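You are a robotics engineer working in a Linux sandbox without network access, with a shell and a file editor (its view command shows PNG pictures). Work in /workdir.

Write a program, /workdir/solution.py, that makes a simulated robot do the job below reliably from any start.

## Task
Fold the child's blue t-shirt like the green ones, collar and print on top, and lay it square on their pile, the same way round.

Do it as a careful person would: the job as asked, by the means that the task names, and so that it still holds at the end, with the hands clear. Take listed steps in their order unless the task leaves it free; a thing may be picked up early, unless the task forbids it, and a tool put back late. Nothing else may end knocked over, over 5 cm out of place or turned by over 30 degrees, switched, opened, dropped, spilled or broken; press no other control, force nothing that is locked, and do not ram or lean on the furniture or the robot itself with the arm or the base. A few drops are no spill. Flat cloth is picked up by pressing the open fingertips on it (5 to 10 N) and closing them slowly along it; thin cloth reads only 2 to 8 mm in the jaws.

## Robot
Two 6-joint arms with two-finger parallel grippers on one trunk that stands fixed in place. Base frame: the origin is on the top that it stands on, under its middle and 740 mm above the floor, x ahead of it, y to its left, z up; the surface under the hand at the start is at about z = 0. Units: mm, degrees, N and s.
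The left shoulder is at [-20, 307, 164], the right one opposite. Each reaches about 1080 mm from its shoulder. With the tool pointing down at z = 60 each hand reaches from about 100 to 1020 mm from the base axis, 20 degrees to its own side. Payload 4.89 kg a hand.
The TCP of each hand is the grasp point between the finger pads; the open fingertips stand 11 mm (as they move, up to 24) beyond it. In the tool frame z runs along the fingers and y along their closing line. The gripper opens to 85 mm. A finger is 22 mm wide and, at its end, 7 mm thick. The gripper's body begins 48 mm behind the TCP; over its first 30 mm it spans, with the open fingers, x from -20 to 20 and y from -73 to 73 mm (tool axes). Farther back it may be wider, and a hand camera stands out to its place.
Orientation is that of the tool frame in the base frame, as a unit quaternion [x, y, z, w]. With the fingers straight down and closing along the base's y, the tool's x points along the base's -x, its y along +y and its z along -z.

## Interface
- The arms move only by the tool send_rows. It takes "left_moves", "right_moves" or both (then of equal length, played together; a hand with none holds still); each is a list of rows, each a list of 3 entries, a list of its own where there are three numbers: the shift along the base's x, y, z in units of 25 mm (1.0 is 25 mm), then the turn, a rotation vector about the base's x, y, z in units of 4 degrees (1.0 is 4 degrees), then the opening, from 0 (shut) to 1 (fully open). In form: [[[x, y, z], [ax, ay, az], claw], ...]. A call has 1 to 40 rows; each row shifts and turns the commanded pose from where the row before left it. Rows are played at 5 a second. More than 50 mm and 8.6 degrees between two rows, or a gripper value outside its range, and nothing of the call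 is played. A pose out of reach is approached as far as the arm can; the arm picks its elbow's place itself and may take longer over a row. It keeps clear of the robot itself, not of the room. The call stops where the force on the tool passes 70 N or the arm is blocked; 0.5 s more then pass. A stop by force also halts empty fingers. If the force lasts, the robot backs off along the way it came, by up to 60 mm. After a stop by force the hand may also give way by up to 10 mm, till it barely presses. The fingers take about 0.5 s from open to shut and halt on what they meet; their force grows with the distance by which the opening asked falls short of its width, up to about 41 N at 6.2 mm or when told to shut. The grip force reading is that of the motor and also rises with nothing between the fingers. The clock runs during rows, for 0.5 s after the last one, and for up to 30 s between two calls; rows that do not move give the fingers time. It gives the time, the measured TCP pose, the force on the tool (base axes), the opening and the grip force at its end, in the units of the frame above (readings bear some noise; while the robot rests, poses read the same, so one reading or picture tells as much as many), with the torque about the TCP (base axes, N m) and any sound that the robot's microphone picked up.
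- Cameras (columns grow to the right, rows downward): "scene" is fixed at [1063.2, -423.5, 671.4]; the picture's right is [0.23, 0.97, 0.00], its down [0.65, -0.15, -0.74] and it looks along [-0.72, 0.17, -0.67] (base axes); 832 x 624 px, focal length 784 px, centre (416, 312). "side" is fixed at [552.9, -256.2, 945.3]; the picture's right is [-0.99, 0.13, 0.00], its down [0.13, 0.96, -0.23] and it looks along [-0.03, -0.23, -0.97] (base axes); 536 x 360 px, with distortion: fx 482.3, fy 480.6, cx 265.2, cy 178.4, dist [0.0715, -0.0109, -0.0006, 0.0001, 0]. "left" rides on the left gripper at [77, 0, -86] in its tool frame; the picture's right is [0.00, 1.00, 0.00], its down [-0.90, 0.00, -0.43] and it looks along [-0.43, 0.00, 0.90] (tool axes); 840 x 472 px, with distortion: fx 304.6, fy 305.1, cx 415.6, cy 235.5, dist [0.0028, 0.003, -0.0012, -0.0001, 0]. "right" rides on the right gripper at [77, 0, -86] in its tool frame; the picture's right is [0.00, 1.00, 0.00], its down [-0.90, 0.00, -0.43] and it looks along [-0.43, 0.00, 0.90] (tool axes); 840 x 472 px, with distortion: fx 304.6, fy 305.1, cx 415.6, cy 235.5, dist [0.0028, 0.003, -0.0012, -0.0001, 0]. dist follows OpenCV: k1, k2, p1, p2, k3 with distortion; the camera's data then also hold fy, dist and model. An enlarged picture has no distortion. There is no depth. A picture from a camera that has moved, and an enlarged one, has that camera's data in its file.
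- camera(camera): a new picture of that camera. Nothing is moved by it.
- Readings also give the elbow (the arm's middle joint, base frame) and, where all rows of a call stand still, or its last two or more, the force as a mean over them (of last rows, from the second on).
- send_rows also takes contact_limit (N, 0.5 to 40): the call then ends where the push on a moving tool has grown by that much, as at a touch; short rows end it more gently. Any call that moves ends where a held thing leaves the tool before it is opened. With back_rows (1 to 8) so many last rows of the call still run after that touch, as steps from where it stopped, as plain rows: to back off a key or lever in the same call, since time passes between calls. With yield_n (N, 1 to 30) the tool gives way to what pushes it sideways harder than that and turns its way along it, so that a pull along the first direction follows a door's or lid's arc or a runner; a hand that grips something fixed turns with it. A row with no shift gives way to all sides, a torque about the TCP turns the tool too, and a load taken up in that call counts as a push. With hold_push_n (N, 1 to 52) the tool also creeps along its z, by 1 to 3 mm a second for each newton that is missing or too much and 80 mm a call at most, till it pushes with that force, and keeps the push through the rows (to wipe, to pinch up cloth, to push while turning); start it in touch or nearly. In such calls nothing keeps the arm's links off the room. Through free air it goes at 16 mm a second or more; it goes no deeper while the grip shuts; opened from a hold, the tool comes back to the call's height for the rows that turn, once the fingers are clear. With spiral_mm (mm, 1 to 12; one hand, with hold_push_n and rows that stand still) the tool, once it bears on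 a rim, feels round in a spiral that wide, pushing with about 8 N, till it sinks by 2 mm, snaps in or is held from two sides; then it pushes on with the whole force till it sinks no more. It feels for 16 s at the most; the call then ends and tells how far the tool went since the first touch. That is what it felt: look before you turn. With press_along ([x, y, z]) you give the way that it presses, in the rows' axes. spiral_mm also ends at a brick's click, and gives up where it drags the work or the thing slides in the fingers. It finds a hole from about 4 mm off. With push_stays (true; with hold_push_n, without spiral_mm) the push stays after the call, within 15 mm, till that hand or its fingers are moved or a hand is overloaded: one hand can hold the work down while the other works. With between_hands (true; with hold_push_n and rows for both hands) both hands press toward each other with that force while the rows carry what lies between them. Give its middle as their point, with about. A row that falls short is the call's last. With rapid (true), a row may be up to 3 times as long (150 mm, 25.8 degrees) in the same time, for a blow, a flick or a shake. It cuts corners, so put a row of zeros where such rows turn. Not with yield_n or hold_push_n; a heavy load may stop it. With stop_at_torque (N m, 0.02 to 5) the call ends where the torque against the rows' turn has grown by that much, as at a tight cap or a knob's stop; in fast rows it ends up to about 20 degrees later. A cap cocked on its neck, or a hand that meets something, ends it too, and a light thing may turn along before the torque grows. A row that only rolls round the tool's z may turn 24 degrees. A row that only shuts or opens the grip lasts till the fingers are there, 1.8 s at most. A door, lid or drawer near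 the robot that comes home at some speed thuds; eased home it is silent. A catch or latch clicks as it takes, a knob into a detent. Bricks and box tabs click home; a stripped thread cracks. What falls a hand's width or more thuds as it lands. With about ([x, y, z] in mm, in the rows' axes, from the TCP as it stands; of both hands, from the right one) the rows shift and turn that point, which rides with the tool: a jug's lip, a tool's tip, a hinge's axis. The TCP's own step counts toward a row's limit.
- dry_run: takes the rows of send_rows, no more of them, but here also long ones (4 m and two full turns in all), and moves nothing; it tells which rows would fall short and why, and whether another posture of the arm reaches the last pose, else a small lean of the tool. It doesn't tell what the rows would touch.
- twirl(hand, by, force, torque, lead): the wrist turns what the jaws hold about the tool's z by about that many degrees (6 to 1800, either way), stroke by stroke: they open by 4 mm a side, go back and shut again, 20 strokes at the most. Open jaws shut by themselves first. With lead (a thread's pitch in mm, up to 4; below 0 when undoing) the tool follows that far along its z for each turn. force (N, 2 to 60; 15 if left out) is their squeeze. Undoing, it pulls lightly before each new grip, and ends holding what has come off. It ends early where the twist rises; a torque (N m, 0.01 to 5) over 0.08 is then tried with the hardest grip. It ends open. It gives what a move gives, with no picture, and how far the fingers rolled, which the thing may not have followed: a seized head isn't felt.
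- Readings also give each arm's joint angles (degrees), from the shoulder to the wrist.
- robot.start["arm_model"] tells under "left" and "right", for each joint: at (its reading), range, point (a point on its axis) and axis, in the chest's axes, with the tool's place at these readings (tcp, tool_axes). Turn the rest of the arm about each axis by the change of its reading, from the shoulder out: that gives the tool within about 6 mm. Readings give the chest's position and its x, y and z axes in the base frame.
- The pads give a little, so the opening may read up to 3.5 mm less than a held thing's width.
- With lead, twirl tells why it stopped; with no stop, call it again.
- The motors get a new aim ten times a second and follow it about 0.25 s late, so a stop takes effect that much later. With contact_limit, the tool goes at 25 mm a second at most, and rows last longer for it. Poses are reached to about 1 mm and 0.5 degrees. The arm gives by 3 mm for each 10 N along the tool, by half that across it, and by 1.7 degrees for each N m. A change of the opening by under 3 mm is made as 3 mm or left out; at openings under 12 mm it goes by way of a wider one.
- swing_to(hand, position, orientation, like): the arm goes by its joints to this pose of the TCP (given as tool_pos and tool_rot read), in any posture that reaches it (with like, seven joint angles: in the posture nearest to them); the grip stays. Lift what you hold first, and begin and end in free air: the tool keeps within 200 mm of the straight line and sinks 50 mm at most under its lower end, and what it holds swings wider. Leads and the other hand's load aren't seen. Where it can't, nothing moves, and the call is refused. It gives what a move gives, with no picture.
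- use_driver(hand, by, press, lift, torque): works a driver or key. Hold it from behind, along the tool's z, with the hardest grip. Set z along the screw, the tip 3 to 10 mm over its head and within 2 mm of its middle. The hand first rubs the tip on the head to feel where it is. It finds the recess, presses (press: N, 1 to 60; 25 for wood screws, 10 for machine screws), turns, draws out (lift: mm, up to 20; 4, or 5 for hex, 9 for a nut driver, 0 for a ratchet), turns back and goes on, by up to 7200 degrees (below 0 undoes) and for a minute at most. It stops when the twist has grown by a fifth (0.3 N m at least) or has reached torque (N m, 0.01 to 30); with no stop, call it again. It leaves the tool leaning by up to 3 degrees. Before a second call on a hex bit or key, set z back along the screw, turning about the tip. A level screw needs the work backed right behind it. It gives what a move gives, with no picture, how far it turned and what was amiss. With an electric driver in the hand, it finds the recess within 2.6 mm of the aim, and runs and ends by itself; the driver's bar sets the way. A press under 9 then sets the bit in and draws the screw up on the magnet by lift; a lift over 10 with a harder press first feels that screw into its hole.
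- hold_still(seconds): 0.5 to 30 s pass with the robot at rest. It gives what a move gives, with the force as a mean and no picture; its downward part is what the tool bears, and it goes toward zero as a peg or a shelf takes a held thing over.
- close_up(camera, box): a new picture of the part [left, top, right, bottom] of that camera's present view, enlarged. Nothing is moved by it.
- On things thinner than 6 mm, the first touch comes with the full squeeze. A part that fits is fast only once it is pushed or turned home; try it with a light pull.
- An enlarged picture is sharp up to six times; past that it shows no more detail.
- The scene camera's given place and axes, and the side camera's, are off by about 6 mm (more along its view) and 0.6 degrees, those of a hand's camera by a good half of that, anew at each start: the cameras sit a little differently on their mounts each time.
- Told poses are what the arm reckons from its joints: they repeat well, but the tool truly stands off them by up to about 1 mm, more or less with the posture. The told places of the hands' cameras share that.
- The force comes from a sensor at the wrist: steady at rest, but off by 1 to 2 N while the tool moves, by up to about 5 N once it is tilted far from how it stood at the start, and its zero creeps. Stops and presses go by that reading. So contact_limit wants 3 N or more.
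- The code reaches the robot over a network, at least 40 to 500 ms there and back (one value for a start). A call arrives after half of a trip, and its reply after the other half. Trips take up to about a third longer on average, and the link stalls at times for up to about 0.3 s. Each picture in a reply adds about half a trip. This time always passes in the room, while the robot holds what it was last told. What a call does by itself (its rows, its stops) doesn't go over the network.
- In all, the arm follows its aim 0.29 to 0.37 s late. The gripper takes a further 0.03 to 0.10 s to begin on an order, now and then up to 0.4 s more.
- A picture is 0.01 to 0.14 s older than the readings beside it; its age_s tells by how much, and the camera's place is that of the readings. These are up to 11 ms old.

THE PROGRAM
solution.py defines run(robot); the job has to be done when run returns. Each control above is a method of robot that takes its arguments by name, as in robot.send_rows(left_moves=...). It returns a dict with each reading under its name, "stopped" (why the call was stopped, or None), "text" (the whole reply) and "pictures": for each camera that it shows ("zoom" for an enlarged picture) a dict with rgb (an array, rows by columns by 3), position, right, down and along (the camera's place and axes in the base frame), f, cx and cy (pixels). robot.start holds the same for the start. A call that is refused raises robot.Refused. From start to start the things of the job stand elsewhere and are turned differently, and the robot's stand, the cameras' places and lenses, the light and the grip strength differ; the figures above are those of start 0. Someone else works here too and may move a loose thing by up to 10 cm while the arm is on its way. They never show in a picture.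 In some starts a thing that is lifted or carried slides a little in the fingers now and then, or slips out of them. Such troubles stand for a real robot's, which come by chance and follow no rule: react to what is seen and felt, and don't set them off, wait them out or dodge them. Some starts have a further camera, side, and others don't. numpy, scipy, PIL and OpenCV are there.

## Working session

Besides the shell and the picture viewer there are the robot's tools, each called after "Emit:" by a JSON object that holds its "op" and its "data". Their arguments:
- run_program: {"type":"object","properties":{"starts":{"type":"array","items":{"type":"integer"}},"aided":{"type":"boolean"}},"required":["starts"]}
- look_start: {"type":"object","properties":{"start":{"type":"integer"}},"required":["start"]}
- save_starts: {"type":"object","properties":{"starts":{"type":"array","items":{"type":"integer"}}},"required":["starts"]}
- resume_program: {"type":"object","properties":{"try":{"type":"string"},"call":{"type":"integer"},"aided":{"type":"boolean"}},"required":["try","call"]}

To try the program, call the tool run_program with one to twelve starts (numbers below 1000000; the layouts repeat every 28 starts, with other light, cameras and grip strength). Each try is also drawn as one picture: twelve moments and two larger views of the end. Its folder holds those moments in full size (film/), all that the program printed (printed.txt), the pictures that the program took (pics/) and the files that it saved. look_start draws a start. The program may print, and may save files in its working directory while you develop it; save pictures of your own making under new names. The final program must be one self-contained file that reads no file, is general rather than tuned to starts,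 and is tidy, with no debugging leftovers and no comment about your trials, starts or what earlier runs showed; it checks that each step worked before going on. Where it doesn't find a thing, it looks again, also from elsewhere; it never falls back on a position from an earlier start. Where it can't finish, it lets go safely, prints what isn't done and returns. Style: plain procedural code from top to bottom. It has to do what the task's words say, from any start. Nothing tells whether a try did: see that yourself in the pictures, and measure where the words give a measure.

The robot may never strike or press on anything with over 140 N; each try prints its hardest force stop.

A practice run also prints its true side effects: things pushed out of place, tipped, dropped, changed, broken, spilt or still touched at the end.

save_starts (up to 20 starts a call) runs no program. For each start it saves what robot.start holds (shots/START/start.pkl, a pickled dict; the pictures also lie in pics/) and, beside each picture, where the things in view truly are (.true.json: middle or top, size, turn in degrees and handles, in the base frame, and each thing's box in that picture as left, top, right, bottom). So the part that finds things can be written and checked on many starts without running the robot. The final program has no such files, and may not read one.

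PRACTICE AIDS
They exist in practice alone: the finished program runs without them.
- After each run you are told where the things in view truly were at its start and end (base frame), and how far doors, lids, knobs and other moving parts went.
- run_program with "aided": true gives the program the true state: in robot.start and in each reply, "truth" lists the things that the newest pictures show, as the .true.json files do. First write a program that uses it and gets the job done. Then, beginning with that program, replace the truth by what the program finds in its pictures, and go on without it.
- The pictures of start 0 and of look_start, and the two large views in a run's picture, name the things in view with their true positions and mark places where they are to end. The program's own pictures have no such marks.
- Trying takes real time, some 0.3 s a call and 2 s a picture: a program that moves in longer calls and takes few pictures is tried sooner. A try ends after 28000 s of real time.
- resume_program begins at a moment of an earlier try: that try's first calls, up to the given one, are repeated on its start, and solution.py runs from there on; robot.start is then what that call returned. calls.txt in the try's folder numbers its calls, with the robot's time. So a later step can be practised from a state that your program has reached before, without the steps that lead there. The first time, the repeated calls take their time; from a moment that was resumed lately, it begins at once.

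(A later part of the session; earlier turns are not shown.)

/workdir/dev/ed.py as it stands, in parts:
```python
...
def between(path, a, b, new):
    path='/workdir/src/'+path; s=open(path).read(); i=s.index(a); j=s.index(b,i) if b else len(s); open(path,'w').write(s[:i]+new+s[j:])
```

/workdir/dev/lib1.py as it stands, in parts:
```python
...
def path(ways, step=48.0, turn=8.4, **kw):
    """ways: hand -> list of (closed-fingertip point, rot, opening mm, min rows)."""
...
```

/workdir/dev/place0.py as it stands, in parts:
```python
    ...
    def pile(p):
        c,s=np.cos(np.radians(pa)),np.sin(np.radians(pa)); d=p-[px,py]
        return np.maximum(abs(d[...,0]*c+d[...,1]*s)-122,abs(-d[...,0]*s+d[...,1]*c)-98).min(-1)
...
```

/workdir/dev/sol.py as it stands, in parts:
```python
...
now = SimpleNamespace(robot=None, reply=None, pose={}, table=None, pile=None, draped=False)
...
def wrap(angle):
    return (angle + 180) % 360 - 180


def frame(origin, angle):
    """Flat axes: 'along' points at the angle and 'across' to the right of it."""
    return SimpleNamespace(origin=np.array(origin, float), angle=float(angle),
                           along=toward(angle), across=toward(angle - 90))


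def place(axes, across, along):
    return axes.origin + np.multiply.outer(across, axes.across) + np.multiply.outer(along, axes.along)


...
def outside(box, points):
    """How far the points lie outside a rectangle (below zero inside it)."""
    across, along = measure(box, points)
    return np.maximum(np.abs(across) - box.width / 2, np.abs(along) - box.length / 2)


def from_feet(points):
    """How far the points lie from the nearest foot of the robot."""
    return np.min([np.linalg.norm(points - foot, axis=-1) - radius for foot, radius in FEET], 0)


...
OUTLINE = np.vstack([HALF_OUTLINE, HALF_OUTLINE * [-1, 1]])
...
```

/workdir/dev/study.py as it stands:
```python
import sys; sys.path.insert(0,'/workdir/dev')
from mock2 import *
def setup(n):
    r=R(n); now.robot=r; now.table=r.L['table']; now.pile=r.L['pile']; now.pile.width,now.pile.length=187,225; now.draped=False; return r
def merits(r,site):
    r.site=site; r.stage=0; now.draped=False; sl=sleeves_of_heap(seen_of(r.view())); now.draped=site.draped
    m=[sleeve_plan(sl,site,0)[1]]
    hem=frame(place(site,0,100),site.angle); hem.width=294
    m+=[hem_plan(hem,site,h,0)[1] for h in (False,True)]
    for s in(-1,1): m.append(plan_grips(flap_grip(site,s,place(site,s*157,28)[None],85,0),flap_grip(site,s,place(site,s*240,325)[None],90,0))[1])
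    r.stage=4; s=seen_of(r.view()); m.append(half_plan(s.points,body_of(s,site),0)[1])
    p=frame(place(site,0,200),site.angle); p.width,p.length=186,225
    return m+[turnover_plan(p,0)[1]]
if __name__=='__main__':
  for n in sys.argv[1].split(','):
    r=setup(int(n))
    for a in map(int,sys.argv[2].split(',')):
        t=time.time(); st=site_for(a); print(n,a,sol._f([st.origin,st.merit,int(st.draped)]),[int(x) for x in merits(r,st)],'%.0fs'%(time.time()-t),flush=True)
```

```bash
cd /workdir && head -c 29000 src/e_steps.py
```

```text
# ---------------------------------------------------------------- the steps of the job

UPRIGHT = (0, 0)


def sleeve_plan(sleeves, site, tries):
    """Lift the shirt by its sleeves and lay it down hem first, face down."""
    tips = np.array([tip for tip, _ in sleeves])
    raised = PILE_HEIGHT * site.draped
    turn = wrap(site.angle - 90 - angle_of(tips[1] - tips[0]))
    laid = frame(place(site, 0, site.lead), site.angle)
    halfway = frame((tips.mean(0) + place(laid, 0, -75)) / 2, site.angle - turn / 2)
    jobs = []
    for side, (tip, inward) in zip((-1, 1), sleeves):
        spot = tip + (17 + 4 * tries) * toward(inward)
        twist = wrap(site.angle + 90 * side - inward - turn) + turn
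        way = [(spot, 130, UPRIGHT, 0), (place(halfway, side * 135, 0), 290, UPRIGHT, twist / 2),
               (place(laid, side * 170, -75), 365, UPRIGHT, twist)]
        way += [(place(laid, side * 214, along), z, UPRIGHT, twist)
                for along, z in ((-75, 365), (-60, 276), (-5, 191 + raised / 2), (155, 36 + raised), (235, 12 + raised))]
        jobs.append(grip(spot, inward, 44, 10, way, turns=(0, -30, 30, -60, 60, 90)))
    return plan_grips(*jobs)


def hem_plan(hem, site, crease, tries):
    """Lift the hem till the shirt's top tips over its crease, then draw the shirt out flat.

    With no crease given, the whole shirt is lifted and laid down anew, collar first.
    """
    start = measure(site, hem.origin)[1]
    if crease is None:
        raised = PILE_HEIGHT * site.draped
        course = [(start + 120, 280), (290, 440 + raised), (385, 440 + raised), (375, 395 + raised),
                  (305, 312 + 0.7 * raised), (75, 70), (35, 35), (10, 8)]
    else:
        raised, length = under_cloth(place(site, 0, crease)), crease - start
        course = [(crease - back * length, up * length + share * raised)
                  for back, up, share in ((0.6, 0.77, 0.5), (0.32, 0.95, 0.8), (0.21, 1.07, 0.8), (0.57, 0.85, 0.5))]
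        course += [(start - 30, 120), (75, 70), (35, 35), (10, 8)]
    jobs = []
    for side in (-1, 1):
        spot = place(hem, side * (hem.width / 2 - 19), 11 + 4 * tries)
        way = [(spot, 60, UPRIGHT, 0)]
        for step, (along, z) in enumerate(course[:2] + course[1:]):
            point = place(site, side * (hem.width / 2 - (22 if step < 2 else 4)), along)
            way.append((point, z + (z < 100) * ground(point, 25), UPRIGHT, wrap(site.angle - hem.angle)))
        jobs.append(grip(spot, hem.angle, 28 + 5 * tries, 4, way))
    return plan_grips(*jobs)


def open_out(seen, site):
    """Open the shirt out by its sleeves. Gives the site on which it was laid."""
    for tries in range(4):
        sleeves = site and sleeves_of_spread(seen, site) or sleeves_of_heap(seen)
        if not sleeves:
            raise Unfinished("the shirt's sleeves are not to be found")
        choices = [(each, *sleeve_plan(sleeves, each, tries)) for each in map(site_for, (-75, -60, -15, 0, 15, 60, 75))]
        choices.sort(key=lambda choice: -choice[0].merit - choice[2])
        chosen, plan, _ = next((choice for choice in choices[:3] if hover(choice[1]) and in_reach(choice[1])), choices[0])
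        note("site", chosen.origin, chosen.angle, chosen.merit, chosen.draped, chosen.lead)  #D
        if pinch(plan, seen):
            now.draped = chosen.draped
            lay_out(plan)
            return chosen
        seen = look_at_shirt(seen.points.mean(0), 12)
    raise Unfinished("the shirt's sleeves could not be picked up")


def spread_shirt(near):
    """Get the shirt to lie flat on its face. Gives its site and the last look at it."""
    site, seen = None, look_at_shirt(near, 12)
    for _ in range(3):
        site, laid, misses = open_out(seen, site), 0, 0
        while True:
            seen = look_at_shirt(place(site, 0, 230 if laid else 290), 5)
            if laid and lies_flat(seen, site):
                return site, seen
            hem = hem_of(seen, site)
            if hem is None or laid == 3 or misses == 4:
                break
            crease = np.percentile(measure(site, seen.points)[1], 99)
            plan, _ = hem_plan(hem, site, None if laid else crease, misses)
            if pinch(plan, seen):
                lay_out(plan)
                laid, misses = laid + 1, 0
            else:
                misses += 1
    raise Unfinished("the shirt could not be spread flat")


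def flap_grip(body, side, points, half_width, tries):
    """Take the flap by the outermost of these points and lay it over the fold line."""
    outward, opening = side * body.across, 28 + 5 * tries
    points = points[outside(now.table, points) < 0]
    points = points[points @ outward > (points @ outward).max() - 20]
    choices = []
    for turn, slant in itertools.product((0, 90), (0, -25, 25)):
        direction = toward(angle_of(outward) + slant)
        choices.append((farthest(points, direction) - (10 + 4 * tries) * direction, angle_of(outward) + turn))
    spot, closing = on_one_level(choices, opening)
    across, along = measure(body, spot)
    line = place(body, side * half_width, along)
    low, high = under_cloth(spot), under_cloth(line)
    radius = np.hypot(side * across - half_width, high - low) - 4
    end = line - (radius + 2) * outward
    landing = max(under_cloth(end), ground(end, 25)) + 10
    way = [(line + (spot - line) * np.cos(arc) if arc < np.pi / 2 else line + (line - end) * np.cos(arc),
            0.85 * radius * np.sin(arc) + np.interp(arc, [0, np.pi / 2, np.pi], [low + 4, high + 7, landing]),
            15 * arc / np.pi * outward, 0) for arc in np.radians([35, 70, 105, 140, 180])]
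    return grip(spot, closing, opening, 4, way, turns=(0, -25, 25))


def fold_side(body, seen, side):
    """Fold in all that lies beyond the fold line on one side. Gives the body's axes and the last look."""
    for tries in range(5):
        across, along = measure(body, seen.points)
        jobs = []
        for zone, half_width in ((np.abs(along - 28) < 5, now.pile.width / 2 - 4),
                                 (along > 235, now.pile.width / 2 - 2 - 5 * now.draped)):
            beyond = (side * across[zone]).max() - half_width if zone.any() else 0
            note("beyond", side, beyond)  #D
            if beyond > 22 + 4 * now.draped:
                jobs.append(flap_grip(body, side, seen.points[zone], half_width, tries))
        if not jobs:
            return body, seen
        plan, _ = plan_grips(*jobs)
        if pinch(plan, seen):
            finish_fold(plan, carry(plan, pace=25))
        before, seen = seen, look_at_shirt(place(body, 0, 230), 7)
        body = follow(body, before, seen, -side)
        note("body", body.origin, body.angle)  #D
    raise Unfinished("a side of the shirt could not be folded in")


def half_plan(points, body, draw, tries):
    """Lay the hem on the shoulders, so that the shirt gets the pile's length.

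    To draw the shirt off the pile on the way, the hem is first lifted straight up.
    """
    line = body.length - now.pile.length - 7
    across, along = measure(body, points)
    lower = np.percentile(across[along < 60], [1, 99])
    shift = shoulders_of(points, body)[0] - lower.mean()
    jobs = []
    for side, edge in zip((-1, 1), lower):
        offset = edge - side * 24
        start = edge_at(points, body, offset, -1) + 15 + 4 * tries
        spot, end = place(body, offset, start), place(body, offset + shift, 2 * line - start)
        landing = ground(end - draw * body.along, 70 if draw else 25) + 20
        way = [(spot + (end - spot) * (1 - np.cos(arc)) / 2 - draw * body.along,
                0.8 * (line - start) * np.sin(arc) + np.interp(arc, [0, np.pi], [6, landing]),
                -35 * arc / np.pi * body.along, 0) for arc in np.radians(np.arange(15, 181, 15))]
        if draw:
            way = [(spot + 10 * body.along, z, UPRIGHT, 0) for z in (60, 125, 190, 250, 205)] + way[5:]
        jobs.append(grip(spot, body.angle, 32 + 5 * tries, 5, way))
    return plan_grips(*jobs, fittings=5)


def fold_in_half(axes, seen):
    """Fold the strip across. Gives the last look."""
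    for tries in range(4):
        body = body_of(seen, axes)
        note("strip", body.origin, body.angle, body.length)  #D
        if body.length < 300:
            return seen
        draw = 170 * now.draped
        plan, _ = half_plan(seen.points, body, draw, tries)
        if pinch(plan, seen):
            top = np.argmax(plan["left"][:, 2]) + 1 if draw else 1
            kept = not draw or carry(plan, 1, top, 25)
            if draw and kept:
                points = glance(BLUE, 8 + under_cloth(GRID)).points
                planned = shoulders_of(seen.points, body) - [0, draw]
                error = shoulders_of(points[np.abs(measure(body, points)[0]) < 150], body) - planned
                note("drawn", error)  #D
                for way in plan.values():
                    way[top:, :2] += np.outer(np.linspace(0, 1, len(way) - top),
                                              place(body, *error.clip(-70, 70)) - body.origin)
            finish_fold(plan, kept and carry(plan, top, pace=35))
        seen = look_at_shirt(place(axes, 0, 300 - draw), 15)
    raise Unfinished("the shirt could not be folded in half")


def packet_of(seen, collar_angle):
    """Axes in the middle of the folded shirt's fold, pointing to its collar, with its width and length."""
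    box = rectangle(seen.points, collar_angle)
    across, along = measure(box, seen.points)
    left, right = np.percentile(across[np.abs(along - along.min() - 40) < 20], [0.5, 99.5])
    ends = [place(box, u, edge_at(seen.points, box, u, -1)) for u in (left + 25, right - 25)]
    packet = frame(np.mean(ends, 0), angle_of(ends[1] - ends[0]) + 90)
    packet.width, packet.length = right - left, box.length
    note("packet", packet.origin, packet.angle, packet.width, packet.length, box.angle, box.width, area(seen.mask))  #D
    return packet


def laying_axes(pile):
    """Axes from the middle of the pile's collar edge to that of its fold."""
    return frame(place(pile, 0, pile.length / 2), pile.angle + 180)


def turnover_plan(packet, tries):
    """Lift the folded shirt by the corners of its fold, and lay it on the pile with its other side up.

    It hangs free on the way and is laid down collar first, as far on the pile as both hands reach.
    """
    goal, drop, opening = laying_axes(now.pile), now.pile.length, 36 + 5 * tries
    turn = wrap(goal.angle - packet.angle)
    course = [(-20, drop), (-20, drop - 22), (0, drop - 26), (25, drop - 32), (50, drop - 46), (75, drop - 64),
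              (95, drop - 82), (115, drop - 101), (135, drop - 121), (160, drop - 147), (185, drop - 174),
              (drop - 26, 32), (drop - 12, 14)]
    far_shoulder = SHOULDER[:2] * [1, -np.sign(now.pile.origin[1])]
    ends = place(goal, np.array([-1, 1]) * (packet.width / 2 - 26), drop - 12) - far_shoulder
    short = next((back for back in range(0, 190, 3) if np.linalg.norm(ends - back * goal.along, axis=1).min() < 1040), 190)
    note("short", short)  #D
    jobs = []
    for side in (-1, 1):
        edge = packet.width / 2
        choices = [(place(packet, side * (edge - inset), 14 + 4 * tries), packet.angle) for inset in (26, 16, 36, 46)]
        spot, closing = on_one_level(choices, opening)
        offset = measure(packet, spot)[0]
        way = [(place(packet, offset, along), z + under_cloth(place(packet, offset, along)), UPRIGHT, 0)
               for along, z in ((18, 30), (26, 60), (45, 105), (70, 150), (95, 195))]
        for share in np.linspace(0, 1, 16):
            axes = frame((1 - share) * place(packet, 0, 130) + share * place(goal, 0, -20 - short), packet.angle + share * turn)
            way.append((place(axes, offset, 0), PILE_HEIGHT + drop + 20, UPRIGHT, share * turn))
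        way += [(place(goal, offset, along - short), PILE_HEIGHT + z, -20 * np.clip(along / drop, 0, 1) * goal.along, turn)
                for along, z in course]
        jobs.append(grip(spot, closing, opening, 10, way))
    return plan_grips(*jobs, fittings=5)


def follow_pile(plan, first):
    """If the pile is seen to have moved, move the rest of the plan with it."""
    old, new = now.pile, pile_of(glance(GREEN, PILE_TOP))
    note("pile now", new and (new.origin, new.angle, new.width, new.length))  #D
    if new and abs(new.width - old.width) + abs(new.length - old.length) < 25 and np.linalg.norm(new.origin - old.origin) > 15:
        for way in plan.values():
            way[first:, :2] = place(new, *measure(old, way[first:, :2]))
            way[first:, 3] += wrap(new.angle - old.angle)
        now.pile = new


def look_on_pile():
    return look(BLUE, now.pile.origin, PILE_HEIGHT + 14)


def lay_on_pile(axes, seen):
    """Bring the folded shirt onto the pile. Gives the last look."""
    for tries in range(4):
        plan, _ = turnover_plan(packet_of(seen, axes.angle), tries)
        if pinch(plan, seen):
            descent = np.flatnonzero(plan["left"][:, 2] == plan["left"][:, 2].max())[-1] + 1
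            if carry(plan, 1, descent, 35):
                follow_pile(plan, descent)
                if not carry(plan, descent, pace=25):
                    put_down(plan, backward=False)
                release(plan)
                return look_on_pile()
            finish_fold(plan, False)
        seen = look_at_shirt(seen.points.mean(0), 15)
    raise Unfinished("the folded shirt could not be picked up")


def draw_square(seen):
    """If the shirt lies short of the pile's far edge, draw it there by the middle of its fold. Gives the last look."""
    goal = laying_axes(now.pile)
    for tries in range(4):
        packet = packet_of(seen, now.pile.angle)
        if measure(goal, packet.origin)[1] > now.pile.length - 12:
            break
        spot, end = place(packet, 0, 14 + 4 * tries), place(goal, 0, now.pile.length - 14 - 4 * tries)
        way = [(spot + share * (end - spot), PILE_HEIGHT + z, UPRIGHT, share * wrap(now.pile.angle - packet.angle))
               for share, z in ((0.05, 20), (0.9, 20), (1, 14))]
        plan, _ = plan_grips(grip(spot, packet.angle, 36 + 5 * tries, 10, way))
        if pinch(plan, seen):
            carry(plan, pace=15)
            release(plan)
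        seen = look_on_pile()
    return seen


def check_result(seen):
    across, along = measure(now.pile, seen.points)
    beyond = np.array([across.max(), -across.min(), along.max(), -along.min()]) - np.repeat([now.pile.width, now.pile.length], 2) / 2
    note("beyond the pile", beyond, area(seen.mask), len(seen.print))  #D
    if len(seen.print) < 100 or measure(now.pile, seen.print)[1].mean() > 0:
        raise Unfinished("the shirt does not lie with its print on top as the green ones do")
    if beyond.max() > 15 or beyond.min() < -25:
        raise Unfinished("the shirt does not lie square on the pile")


def find_things():
    """Find the table and the pile. Gives the rough place of the blue shirt."""
    view = survey(0.0)
    now.table = fit_table(view)
    note("table", now.table.origin, now.table.angle, now.table.width, now.table.length)  #D
    found = {}
    for colour in (GREEN, BLUE):
        mask = garment(view, colour)
        found[colour] = GRID[mask].mean(0) if area(mask) > 3000 else np.array([250.0, 0])
    now.pile = look_at_pile(found[GREEN])
    return found[BLUE]


def run(robot):
    robot = logged(robot)  #D
    now.robot, now.reply, now.draped = robot, robot.start, False
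    now.pose = {hand: read_pose(hand, OPEN) for hand in HANDS}
    try:
        site, seen = spread_shirt(find_things())
        body, seen = fold_side(body_of(seen, site), seen, -1)
        body, seen = fold_side(body, seen, 1)
        seen = fold_in_half(body, seen)
        seen = lay_on_pile(body, seen)
        check_result(draw_square(seen))
    except (Unfinished, robot.Refused) as reason:
        print("Not done: %s." % reason)
    let_go()
```

```bash
cd /workdir && tail -c +29001 src/e_steps.py; cat src/z_dev.py; cat dev/build.py
```

```text
def _f(x):
    if isinstance(x, (list, tuple)): return "(" + " ".join(_f(v) for v in x) + ")"
    if isinstance(x, np.ndarray): return _f(x.tolist())
    if isinstance(x, (float, np.floating)): return "%.0f" % x if abs(x) > 9.5 else "%.1f" % x
    return str(x)
def note(*a):
    with open("log.txt", "a") as f: f.write(" ".join(_f(x) for x in a) + "\n")
COLS = np.array([(0,0,0),(70,70,70),(200,200,200),(220,120,40),(40,160,40),(60,220,255)], np.uint8)
def keep(picture, hand, height, view):
    import pickle, sys
    k = now.__dict__.setdefault("k", 0); now.k += 1
    fr = sys._getframe(2); names = []
    while fr and len(names) < 6: names.append(fr.f_code.co_name); fr = fr.f_back
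    tag = names[0] if names[0] in ("survey", "still_there", "felt_pivot") else next((n for n in names if n not in ("view_from", "look", "look_at_shirt")), "x")
    pic = dict(picture); pic["rgb"] = cv2.imencode(".jpg", picture["rgb"], [1, 96])[1]
    pickle.dump(dict(pic=pic, hand=hand, pose=dict(now.pose), pile=now.pile, table=now.table, draped=now.draped, view=cv2.imencode(".png", view)[1],
                     height=float(np.min(height))), open("k_%03d_%s.pkl" % (k, tag), "wb"))
    note("  pic", k, tag, hand)
class logged:
    def __init__(s, robot): s.r = robot; s.start = robot.start; s.Refused = robot.Refused; s.n = 0
    def send_rows(s, **kw):
        import time; t = time.time(); r = s.r.send_rows(**kw); s.n += 1
        note("  #%d t=%.1f real %.0f" % (s.n, r["time"], time.time() - t), *[(h[0], r[h + "_tool_pos"], "w%.1f" % r[h + "_width"], "F", r[h + "_ft_force"], "off%.0f" % np.linalg.norm(read_pose(h, 0)[:3] - now.pose[h][:3])) for h in HANDS if h + "_moves" in kw], (r["stopped"] or "")[:110])
        return r
    def camera(s, **kw):
        r = s.r.camera(**kw); s.n += 1
        for th in r.get("truth", []):
            if "blue" in th["name"]: note("   T", th["own_corners"] + [th["neck"]], "%.2f" % th["lies_open"], th["top_z"])
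        return r
    def __getattr__(s, name): s.n += 1; return getattr(s.r, name)
import sys,glob,re
final='final' in sys.argv
src=''.join(open(f).read() for f in sorted(glob.glob('/workdir/src/[a-y]_*.py')))
if final: src=''.join(l for l in src.splitlines(True) if not l.rstrip().endswith('#D'))
else: src+=open('/workdir/src/z_dev.py').read()
out=next((a for a in sys.argv[1:] if a.endswith('.py')),'/workdir/solution.py')
open(out,'w').write(src); compile(src,'s','exec'); print(out,len(src.splitlines()),'lines')
```

```bash
cd /workdir && cat dev/mock2.py; cat dev/sitev.py; cat dev/ed.py; ls runs
```

```text
import sys; sys.path.insert(0,'/workdir/dev')
from t_see import *
from scipy.spatial.transform import Rotation as Rot
import sol
V='-v' in sys.argv
LOG=[]
def nt(*a):
    LOG.append(a)
    if V: print(' ',*[sol._f(x) for x in a])
sol.note=nt; sol.keep=lambda *a:0; sol.logged=lambda r:r
def layout(n):
    f=f'/workdir/tmp/lay{n}.pkl'
    if os.path.exists(f): return pickle.load(open(f,'rb'))
    m=n if glob.glob(f'/workdir/runs/00[67]_start{n}') else 20 if n==22 else 7
    pics=[geo.load(f) for f in sorted(glob.glob(f'/workdir/runs/00[67]_start{m}/pics/00[2356]_[lr]*.png'))]
    v=np.zeros(GRID.shape[:2],np.uint8)
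    for p in pics: v=merged(v,vw(p,0.))
    table=fit_table(v); b,g=truth(n)
    pile=frame(np.mean([x['centre'][:2] for x in g],0),g[-1]['yaw']+90) if g else frame((126,-210),144)
    pile.width,pile.length=185,224
    heap=None
    if n==2:
        now.table=table; p=min(pics,key=lambda p:np.linalg.norm(p['position'][:2]-b['centre'][:2]-np.array([60,0]))); s=seen_of(vw(p,12.)); heap=(s.points,s.print)
    r=dict(table=table,pile=pile,c=np.array(b['own_corners'])[2:,:2],heap=heap); pickle.dump(r,open(f,'wb')); return r
def ax(c): return frame(c.mean(0),angle_of(c[1]-c[0]))
def cells(p): return np.round((np.asarray(p)-[-150,-900])/2).astype(int)
def poly(v,pts,c): cv2.fillPoly(v,[cells(pts)[:,::-1].astype(np.int32)],int(c))
def sym(h): h=np.array(h,float); return np.vstack([h,h[::-1]*[-1,1]])
def rect(b): return [place(b,a*b.width/2,d*b.length/2) for a,d in((1,1),(1,-1),(-1,-1),(-1,1))]
def daisy(v,p): cv2.circle(v,tuple(int(x) for x in cells(p)[::-1]),18,PRINT,-1)
FULL=[(157,0),(157,255),(205,258),(240,325),(135,385),(50,430),(0,415)]; STRIP=[(87,0),(94,400),(50,430),(0,415)]
class R:
    class Refused(Exception): pass
    def __init__(s,n):
        s.start=pickle.load(open(f'/workdir/shots/{n}/start.pkl','rb')); s.r=dict(s.start); s.L=layout(n); s.stage=0; s.rooms={}; s.rows=0; s.pics=0; s.prev=None
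    def view(s):
        s.pics+=1
        v=np.full(GRID.shape[:2],OTHER,np.uint8); L=s.L; poly(v,rect(L['table']),TABLE); poly(v,rect(L['pile']),GREEN); daisy(v,place(L['pile'],0,-42))
        if s.stage==0:
            L2=layout(2)
            for pts,c in zip(L2['heap'],(BLUE,PRINT)):
                m=np.zeros(v.shape,bool); q=cells(place(ax(L['c']),*measure(ax(L2['c']),pts))); m[q[:,0],q[:,1]]=1; v[shrunk(grown(m,1),1)]=c
            return v
        site=s.site; P=lambda h:place(site,*np.array(h,float).T)
        if s.stage==1: poly(v,P(sym([(147,site.lead),(155,site.lead+190),(220,site.lead+220),(200,site.lead+255),(0,site.lead+255)])),BLUE); daisy(v,place(site,0,site.lead+230))
        if s.stage==2: poly(v,P(sym(FULL)),BLUE)
        if s.stage==3: poly(v,P(FULL+[(-u,w) for u,w in STRIP[::-1]]),BLUE)
        if s.stage==4: poly(v,P(sym([(87,20),(94,230),(50,260),(0,245)] if sol.now.pose['left'][6]==0 else STRIP)),BLUE)
        if s.stage==5: poly(v,P(sym([(92,200-170*site.draped),(92,428-170*site.draped)])),BLUE)
        if s.stage>=6:
            b=L['pile']; sh=[a[1] for a in LOG if a[0]=='short'][-1]*(s.stage==6); poly(v,np.array(rect(b))+sh*b.along,BLUE); daisy(v,place(b,0,sh-42))
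        return v
    def dry_run(s,**kw):
        assert all(len(v)<=40 for v in kw.values()); json.dumps(kw); return {'text':'every row is in reach'}
    def camera(s,**kw): return {'pictures':{'scene':None}}
    def send_rows(s,**kw):
        r=dict(s.r); fr=sys._getframe(2); who=fr.f_code.co_name
        for h in HANDS:
            rows=kw.get(h+'_moves')
            if not rows: continue
            assert 1<=len(rows)<=40; json.dumps(rows)
            if 'contact_limit' in kw: rows=rows[:-2]
            for d,a,g in rows:
                assert np.linalg.norm(d)<=2 and np.linalg.norm(a)*4<=8.6 and 0<=g<=1,(d,a,g,who)
                r[h+'_tool_pos']=(np.array(r[h+'_tool_pos'])+np.array(d)*25).round(2).tolist()
                r[h+'_tool_rot']=(Rot.from_rotvec(np.radians(np.array(a)*4))*Rot.from_quat(r[h+'_tool_rot'])).as_quat().tolist()
                r[h+'_width']=max(85*g,3)
            n=len(rows)
        if who=='release': s.stage+=1
        r['stopped']='touch' if 'contact_limit' in kw else None
        s.rows+=n; r['time']+=0.6+0.2*n; s.r=r; r['left_ft_force']=r['right_ft_force']=[0,0,7 if 'hold_push_n' in kw else 0]; return r
_move=sol.move
def mv(ways,pace=45.,**o):
    r=now.robot; who=sys._getframe(1).f_code.co_name; k=len(next(iter(ways.values())))
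    sm=sample({h:[now.pose[h],*ways.get(h,[now.pose[h]]*k)] for h in HANDS})
    key=(r.stage,'tr' if who=='travel' else 'op'); r.rooms[key]=min(r.rooms.get(key,99),rooms(sm).min())
    ok=_move(ways,pace,**o)
    if who=='release': r.stage+=1
    return ok
sol.move=mv
sol.top_view=lambda h,z: now.robot.view()
_sp=sol.spread_shirt; _lo=sol.lay_out
def lo(plan):
    now.robot.site=sys._getframe(1).f_locals.get('chosen') or now.robot.site; return _lo(plan)
sol.lay_out=lo
if __name__=='__main__':
  layout(2)
  for n in [int(a) for a in sys.argv[1:] if a[0]!='-'] or range(28):
    r=R(n); LOG.clear(); t=time.process_time(); sol.run(r)
    print(n,'st',r.stage,'site',sol._f([r.site.origin,r.site.angle,int(r.site.draped),r.site.lead]),'T%.0f cpu%.0f pics%d'%(r.r['time'],time.process_time()-t,r.pics),'op',[int(r.rooms.get((k,'op'),99)) for k in range(8)],'tr',[int(r.rooms.get((k,'tr'),99)) for k in range(8)],'plans',[int(a[1]) for a in LOG if a[0]=='plan'][-6:],'short',[a[1] for a in LOG if a[0]=='short'],flush=True)
import sys; sys.path.insert(0,'/workdir/dev')
from study import *
t=[]
for a in sys.argv[1:]:
    n,ang=map(int,a.split(':')); r=setup(n); st=site_for(ang); r.stage=0; im=img(r.view())
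    P=lambda h:np.array([px(q) for q in place(st,*np.array(h,float).T)])
    cv2.polylines(im,[P(sym(FULL))],True,(0,0,255),1); L=st.lead
    cv2.polylines(im,[P(sym([(147,L),(155,L+190),(230,L+220),(230,L+255)]))],True,(255,0,255),1)
    cv2.polylines(im,[P(sym([(92,200-170*st.draped),(92,428-170*st.draped)]))],True,(0,255,255),1)
    for f,rad in FEET: cv2.circle(im,px(f),rad//2,(0,0,0),-1)
    im=im[100:575,150:700].copy(); cv2.putText(im,'%s m%.0f lead%d'%(a,st.merit,L),(5,20),0,.7,(255,255,255),2); t.append(cv2.resize(im,None,fx=.85,fy=.85))
t+=[t[0]*0]*(-len(t)%4); cv2.imwrite('/workdir/tmp/m.jpg',np.vstack([np.hstack(t[i:i+4]) for i in range(0,len(t),4)]))
def sub(path, old, new):
    path='/workdir/src/'+path; s=open(path).read(); assert s.count(old)==1,(path,old,s.count(old)); open(path,'w').write(s.replace(old,new))
def between(path, a, b, new):
    path='/workdir/src/'+path; s=open(path).read(); i=s.index(a); j=s.index(b,i) if b else len(s); open(path,'w').write(s[:i]+new+s[j:])
003_start1
004_start1
005_start1
005_start10
005_start19
005_start4
006_start12
006_start15
006_start16
006_start18
006_start2
006_start20
006_start21
006_start23
006_start27
006_start5
006_start6
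006_start9
007_start14
007_start15
007_start16
007_start2
007_start25
007_start7
009_start1
009_start113
009_start141
009_start29
009_start57
009_start85
010_start1
010_start113
010_start141
010_start29
010_start57
010_start85
011_start1
011_start113
011_start141
011_start29
011_start57
011_start85
012_start1
012_start113
012_start141
012_start29
012_start57
012_start85
013_start1
013_start113
013_start141
013_start29
013_start57
013_start85
014_start1
014_start15
014_start20
014_start5
014_start7
014_start9
015_start1
015_start17
015_start20
015_start3
015_start7
015_start9
016_start17
017_start17
018_start17
```

```bash
cd /workdir && export OMP_NUM_THREADS=1 OPENBLAS_NUM_THREADS=1 && cat > /tmp/e.py <<'EOF'
import sys; sys.path.insert(0,'/workdir/dev')
from ed import *
between('c_shape.py','    from_pile = outside(now.pile, cloth)\n','    site.lead = next(','''    from_pile, from_robot = outside(now.pile, cloth), from_feet(cloth).min(1)
    draped = from_pile.min(1) < -15
    first_laid = middles[:, None] + place(axes, np.array([-200, 200]), 410)
    on_table = ((10 - outside(now.table, cloth).max(1)).clip(max=45)
                - 0.15 * outside(now.table, first_laid).max(1).clip(0))
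    off_robot = 3 * (from_robot - 55).clip(max=0) + 0.1 * from_robot.clip(max=90)
    off_pile = (0.3 * from_pile.min(1).clip(0, 50) + 0.3 * from_pile[:, np.abs(OUTLINE[:, 0]) > 200].min(1).clip(0, 70)
                + 0.5 * from_pile[:, OUTLINE[:, 1] < 100].min(1).clip(max=0))
    awkward = (0.02 * np.abs(middles[:, 0] - 390) + 0.0006 * middles[:, 1] ** 2 + 0.3 * abs(angle)
               + 0.08 * abs(wrap(now.pile.angle + 180 - angle))
               + draped * (0.5 * abs(angle) + 0.15 * (middles[:, 0] - 335).clip(0)))
    merit = on_table + off_robot + off_pile - awkward
    pick = np.argmax(merit)
    site = frame(middles[pick] + axes.origin, angle)
    site.merit, site.draped = merit[pick], bool(draped[pick])
''')
EOF
python /tmp/e.py && python dev/build.py /workdir/dev/sol.py && (python dev/mock2.py 0 1 2 3 4 5 6 7 8 9 10 11 12 13 > tmp/mA.txt 2>&1 & python dev/mock2.py 14 15 16 17 18 19 20 21 22 23 24 25 26 27 > tmp/mB.txt 2>&1; wait; cat tmp/mA.txt tmp/mB.txt)
```

```text
/workdir/dev/sol.py 1200 lines
0 st 7 site ((272 199) -60 0 175) T161 cpu42 pics28 op [0, 46, 57, 28, 17, 17, 99, 99] tr [6, 0, 57, 63, 17, 15, 28, 99] plans [16, 16, 15, 12, 3, 18] short [87]
1 st 6 site ((140 -15) 0.0 0 175) T144 cpu36 pics26 op [4, 20, 77, 48, 31, 7, 99, 99] tr [-9, 44, 68, 51, 31, 31, 7, 99] plans [14, 15, 17, 16, 15, 6] short [3]
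2 st 6 site ((217 -139) 60 0 175) T150 cpu30 pics26 op [12, 11, 14, 49, 5, 5, 99, 99] tr [25, 47, 22, 99, 12, -4, 7, 99] plans [9, 13, 7, 16, 12, 7] short [0]
3 st 6 site ((140 -15) 0.0 0 175) T143 cpu35 pics26 op [10, 20, 77, 48, 31, 10, 99, 99] tr [4, 44, 68, 51, 31, 22, 10, 99] plans [-15, 15, 17, 16, 15, 5] short [0]
4 st 7 site ((272 199) -60 0 175) T163 cpu43 pics28 op [0, 46, 56, 28, 17, 5, 99, 99] tr [21, 0, 57, 63, 17, 18, 7, 99] plans [16, 16, 15, 12, 0, 18] short [27]
5 st 6 site ((100 35) 0.0 1 175) T138 cpu19 pics28 op [44, 14, 13, 47, 14, 30, 99, 99] tr [45, 77, 52, 30, 35, 31, 37, 99] plans [15, 14, 13, 16, 14, 15] short [0]
6 st 6 site ((100 -20) 0.0 1 175) T142 cpu19 pics28 op [20, 14, 43, 18, 17, 36, 99, 99] tr [45, 71, 52, 18, 33, 33, 38, 99] plans [10, 14, 16, 14, 14, 15] short [0]
7 st 7 site ((272 199) -60 0 175) T160 cpu43 pics28 op [0, 46, 56, 28, 17, 17, 99, 99] tr [-1, 0, 57, 63, 17, 14, 27, 99] plans [16, 16, 15, 12, 8, 18] short [72]
8 st 6 site ((140 -15) 0.0 0 175) T144 cpu37 pics26 op [6, 20, 77, 48, 31, 16, 99, 99] tr [-7, 44, 68, 51, 31, 22, 17, 99] plans [9, 15, 17, 16, 15, 3] short [0]
9 st 6 site ((100 -25) 0.0 1 175) T139 cpu19 pics28 op [45, 11, 43, 13, 15, 37, 99, 99] tr [17, 73, 33, 61, 31, 32, 17, 99] plans [10, 14, 16, 13, 14, 15] short [0]
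10 st 7 site ((140 -15) 0.0 0 175) T160 cpu30 pics28 op [8, 20, 77, 48, 31, 17, 99, 99] tr [-2, 44, 68, 51, 31, 20, 27, 99] plans [15, 17, 16, 15, 0, 18] short [24]
11 st 6 site ((140 -15) 0.0 0 175) T145 cpu28 pics26 op [14, 20, 77, 48, 31, 14, 99, 99] tr [9, 44, 68, 51, 31, 20, 14, 99] plans [9, 15, 17, 16, 15, 4] short [0]
12 st 6 site ((100 0.0) 0.0 1 175) T140 cpu19 pics28 op [45, 23, 36, 37, 28, 37, 99, 99] tr [48, 62, 36, 37, 33, 33, 37, 99] plans [13, 15, 15, 15, 15, 15] short [0]
13 st 7 site ((140 -15) 0.0 0 175) T159 cpu34 pics28 op [15, 20, 77, 48, 31, 17, 99, 99] tr [9, 44, 68, 51, 31, 20, 27, 99] plans [15, 17, 16, 15, 2, 18] short [39]
14 st 7 site ((272 194) -60 0 175) T164 cpu51 pics29 op [0, 43, 61, 25, 17, 17, 99, 99] tr [-1, 0, 62, 66, 17, 10, 27, 99] plans [16, 17, 15, 12, -7, 18] short [168]
15 st 6 site ((95 -50) 0.0 1 130) T142 cpu20 pics28 op [1, 11, 43, 21, 13, 18, 99, 99] tr [73, 77, 30, 35, 28, 29, 24, 99] plans [7, 14, 16, 12, 9, 14] short [0]
16 st 6 site ((155 -150) 0.0 0 175) T143 cpu25 pics26 op [15, 14, 39, 1, 17, 7, 99, 99] tr [24, 76, 23, -15, 18, 29, 7, 99] plans [9, 14, 15, 3, 11, 11] short [0]
17 st 6 site ((272 199) -60 0 175) T144 cpu42 pics26 op [0, 46, 56, 28, 17, 17, 99, 99] tr [20, 0, 57, 63, 17, 17, 26, 99] plans [14, 16, 16, 15, 12, 5] short [0]
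18 st 6 site ((100 0.0) 0.0 1 175) T142 cpu19 pics28 op [20, 23, 36, 37, 28, 18, 99, 99] tr [19, 62, 36, 37, 33, 33, 19, 99] plans [14, 15, 15, 15, 15, 14] short [0]
19 st 6 site ((140 -15) 0.0 0 175) T142 cpu27 pics26 op [15, 20, 77, 48, 31, 17, 99, 99] tr [0, 44, 68, 51, 31, 20, 23, 99] plans [14, 15, 17, 16, 15, 2] short [0]
20 st 6 site ((100 0.0) 0.0 1 175) T142 cpu18 pics28 op [27, 23, 36, 37, 28, 17, 99, 99] tr [23, 62, 36, 37, 33, 33, 23, 99] plans [10, 15, 15, 15, 15, 14] short [0]
21 st 6 site ((100 -25) 0.0 1 160) T137 cpu19 pics28 op [19, 11, 43, 13, 15, 37, 99, 99] tr [67, 73, 27, 61, 31, 31, 38, 99] plans [9, 14, 16, 13, 14, 15] short [0]
22 st 6 site ((100 0.0) 0.0 1 175) T141 cpu23 pics28 op [32, 23, 36, 37, 28, 21, 99, 99] tr [16, 62, 36, 37, 33, 33, 16, 99] plans [-1, 15, 15, 15, 15, 15] short [0]
23 st 6 site ((95 -50) 0.0 1 175) T142 cpu21 pics28 op [13, 11, 42, 21, 13, 18, 99, 99] tr [48, 85, 30, 35, 28, 29, 30, 99] plans [6, 14, 16, 12, 9, 14] short [0]
24 st 6 site ((140 -15) 0.0 0 175) T143 cpu33 pics26 op [12, 20, 77, 48, 31, 7, 99, 99] tr [3, 44, 68, 51, 31, 22, 7, 99] plans [8, 15, 17, 16, 15, 5] short [0]
25 st 6 site ((100 -55) 0.0 1 175) T142 cpu26 pics28 op [13, 12, 48, 19, 15, 25, 99, 99] tr [28, 85, 29, 32, 33, 31, 35, 99] plans [7, 14, 16, 12, 9, 15] short [0]
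26 st 6 site ((140 -15) 0.0 0 175) T149 cpu38 pics26 op [6, 20, 77, 48, 31, 8, 99, 99] tr [-8, 44, 68, 51, 31, 22, 8, 99] plans [14, 15, 17, 16, 15, 5] short [0]
27 st 6 site ((100 -15) 0.0 1 175) T141 cpu18 pics28 op [59, 12, 45, 20, 19, 37, 99, 99] tr [44, 69, 52, 20, 31, 31, 38, 99] plans [14, 14, 16, 15, 15, 15] short [0]
```

```bash
cd /workdir && python dev/build.py && cp -r src src_019
```

```text
/workdir/solution.py 1200 lines
```

Emit:
{"op": "run_program", "data": {"starts": [1028,1017,1023,1011,1015,1022]}}

```text
start 1028: the program ran to its end; ended at 253 s after 102 calls; force stops 0; side effects: none; picture: runs/019_start1028/film.png
truly, at the start (base frame, mm): blue t-shirt middle [258.0, 261.0, 21.0], its own corners (two of the hem, then the upper outer ends) [[279.0, 225.0, 3.0], [303.0, 230.0, 2.0], [322.0, 333.0, 1.0], [262.0, 123.0, 2.0]], the middle of its top edge [221.0, 228.0, 1.0], 28% lying open; folded green t-shirt middle [471.0, -18.0, 31.0], turned 140.0 degrees; folded green t-shirt middle [468.0, -32.0, 10.0], turned 137.0 degrees
truly, at the end (base frame, mm): blue t-shirt middle [488.0, 3.0, 58.0], its own corners (two of the hem, then the upper outer ends) [[480.0, -87.0, 46.0], [405.0, -2.0, 45.0], [493.0, -78.0, 64.0], [426.0, 6.0, 54.0]], the middle of its top edge [404.0, -91.0, 43.0], 28% lying open

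start 1017: the program ran to its end; ended at 223 s after 92 calls; force stops 0; side effects: none; picture: runs/019_start1017/film.png
truly, at the start (base frame, mm): blue t-shirt middle [281.0, 208.0, 21.0], its own corners (two of the hem, then the upper outer ends) [[310.0, 177.0, 3.0], [332.0, 187.0, 2.0], [330.0, 291.0, 1.0], [314.0, 74.0, 2.0]], the middle of its top edge [252.0, 168.0, 1.0], 28% lying open; folded green t-shirt middle [466.0, -1.0, 31.0], turned 113.0 degrees; folded green t-shirt middle [463.0, -10.0, 10.0], turned 110.0 degrees
truly, at the end (base frame, mm): blue t-shirt middle [489.0, 4.0, 57.0], its own corners (two of the hem, then the upper outer ends) [[442.0, -28.0, 45.0], [415.0, 16.0, 47.0], [472.0, -75.0, 57.0], [426.0, 23.0, 48.0]], the middle of its top edge [364.0, -23.0, 43.0], 28% lying open

start 1023: the program ran to its end; ended at 529 s after 226 calls; force stops 0; side effects: none; picture: runs/019_start1023/film.png
truly, at the start (base frame, mm): blue t-shirt middle [218.0, 187.0, 21.0], its own corners (two of the hem, then the upper outer ends) [[236.0, 150.0, 3.0], [261.0, 153.0, 2.0], [287.0, 254.0, 1.0], [212.0, 50.0, 2.0]], the middle of its top edge [179.0, 157.0, 1.0], 29% lying open; folded green t-shirt middle [366.0, -16.0, 31.0], turned 162.0 degrees; folded green t-shirt middle [365.0, -24.0, 10.0], turned 159.0 degrees
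truly, at the end (base frame, mm): blue t-shirt middle [302.0, -50.0, 21.0], its own corners (two of the hem, then the upper outer ends) [[91.0, -211.0, 7.0], [96.0, 88.0, 2.0], [363.0, 132.0, 1.0], [365.0, -222.0, 1.0]], the middle of its top edge [474.0, -42.0, 10.0], 84% lying open
Not done: the shirt could not be spread flat.

start 1011: the program ran to its end; ended at 361 s after 122 calls; force stops 0; side effects: none; picture: runs/019_start1011/film.png
truly, at the start (base frame, mm): blue t-shirt middle [595.0, -360.0, 21.0], its own corners (two of the hem, then the upper outer ends) [[565.0, -389.0, 3.0], [575.0, -411.0, 2.0], [680.0, -408.0, 1.0], [462.0, -394.0, 2.0]], the middle of its top edge [555.0, -332.0, 1.0], 28% lying open; folded green t-shirt middle [364.0, -450.0, 31.0], turned 55.0 degrees; folded green t-shirt middle [348.0, -450.0, 10.0], turned 53.0 degrees
truly, at the end (base frame, mm): blue t-shirt middle [394.0, -475.0, 57.0], its own corners (two of the hem, then the upper outer ends) [[273.0, -464.0, 53.0], [353.0, -399.0, 49.0], [332.0, -500.0, 58.0], [400.0, -430.0, 63.0]], the middle of its top edge [298.0, -413.0, 44.0], 25% lying open; folded green t-shirt middle [360.0, -452.0, 31.0], turned 54.0 degrees; folded green t-shirt middle [347.0, -451.0, 10.0], turned 52.0 degrees
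Not done: the shirt does not lie square on the pile.

start 1015: the program ran to its end; ended at 211 s after 38 calls; force stops 0; side effects: none; picture: runs/019_start1015/film.png
truly, at the start (base frame, mm): blue t-shirt middle [674.0, -366.0, 21.0], its own corners (two of the hem, then the upper outer ends) [[648.0, -399.0, 3.0], [661.0, -419.0, 2.0], [764.0, -400.0, 1.0], [547.0, -420.0, 2.0]], the middle of its top edge [630.0, -344.0, 1.0], 29% lying open; folded green t-shirt middle [434.0, -579.0, 31.0], turned 69.0 degrees; folded green t-shirt middle [424.0, -578.0, 10.0], turned 66.0 degrees
truly, at the end (base frame, mm): blue t-shirt middle [674.0, -366.0, 21.0], its own corners (two of the hem, then the upper outer ends) [[648.0, -399.0, 3.0], [661.0, -419.0, 2.0], [764.0, -400.0, 1.0], [547.0, -420.0, 2.0]], the middle of its top edge [630.0, -344.0, 1.0], 29% lying open; folded green t-shirt middle [434.0, -579.0, 31.0], turned 69.0 degrees; folded green t-shirt middle [424.0, -578.0, 10.0], turned 66.0 degrees
Not done: the shirt's sleeves could not be picked up.

start 1022: the program ran to its end; ended at 281 s after 107 calls; force stops 0; side effects: none; picture: runs/019_start1022/film.png
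truly, at the start (base frame, mm): blue t-shirt middle [698.0, -389.0, 21.0], its own corners (two of the hem, then the upper outer ends) [[671.0, -421.0, 3.0], [684.0, -442.0, 2.0], [788.0, -425.0, 1.0], [570.0, -439.0, 2.0]], the middle of its top edge [655.0, -365.0, 1.0], 28% lying open; folded green t-shirt middle [415.0, -653.0, 31.0], turned 48.0 degrees; folded green t-shirt middle [403.0, -649.0, 10.0], turned 46.0 degrees
truly, at the end (base frame, mm): blue t-shirt middle [420.0, -660.0, 52.0], its own corners (two of the hem, then the upper outer ends) [[296.0, -704.0, 36.0], [399.0, -573.0, 47.0], [354.0, -651.0, 59.0], [404.0, -608.0, 47.0]], the middle of its top edge [327.0, -583.0, 17.0], 30% lying open; folded green t-shirt middle [432.0, -669.0, 31.0], turned 48.0 degrees; folded green t-shirt middle [409.0, -655.0, 10.0], turned 45.0 degrees
Not done: the shirt does not lie square on the pile.
```

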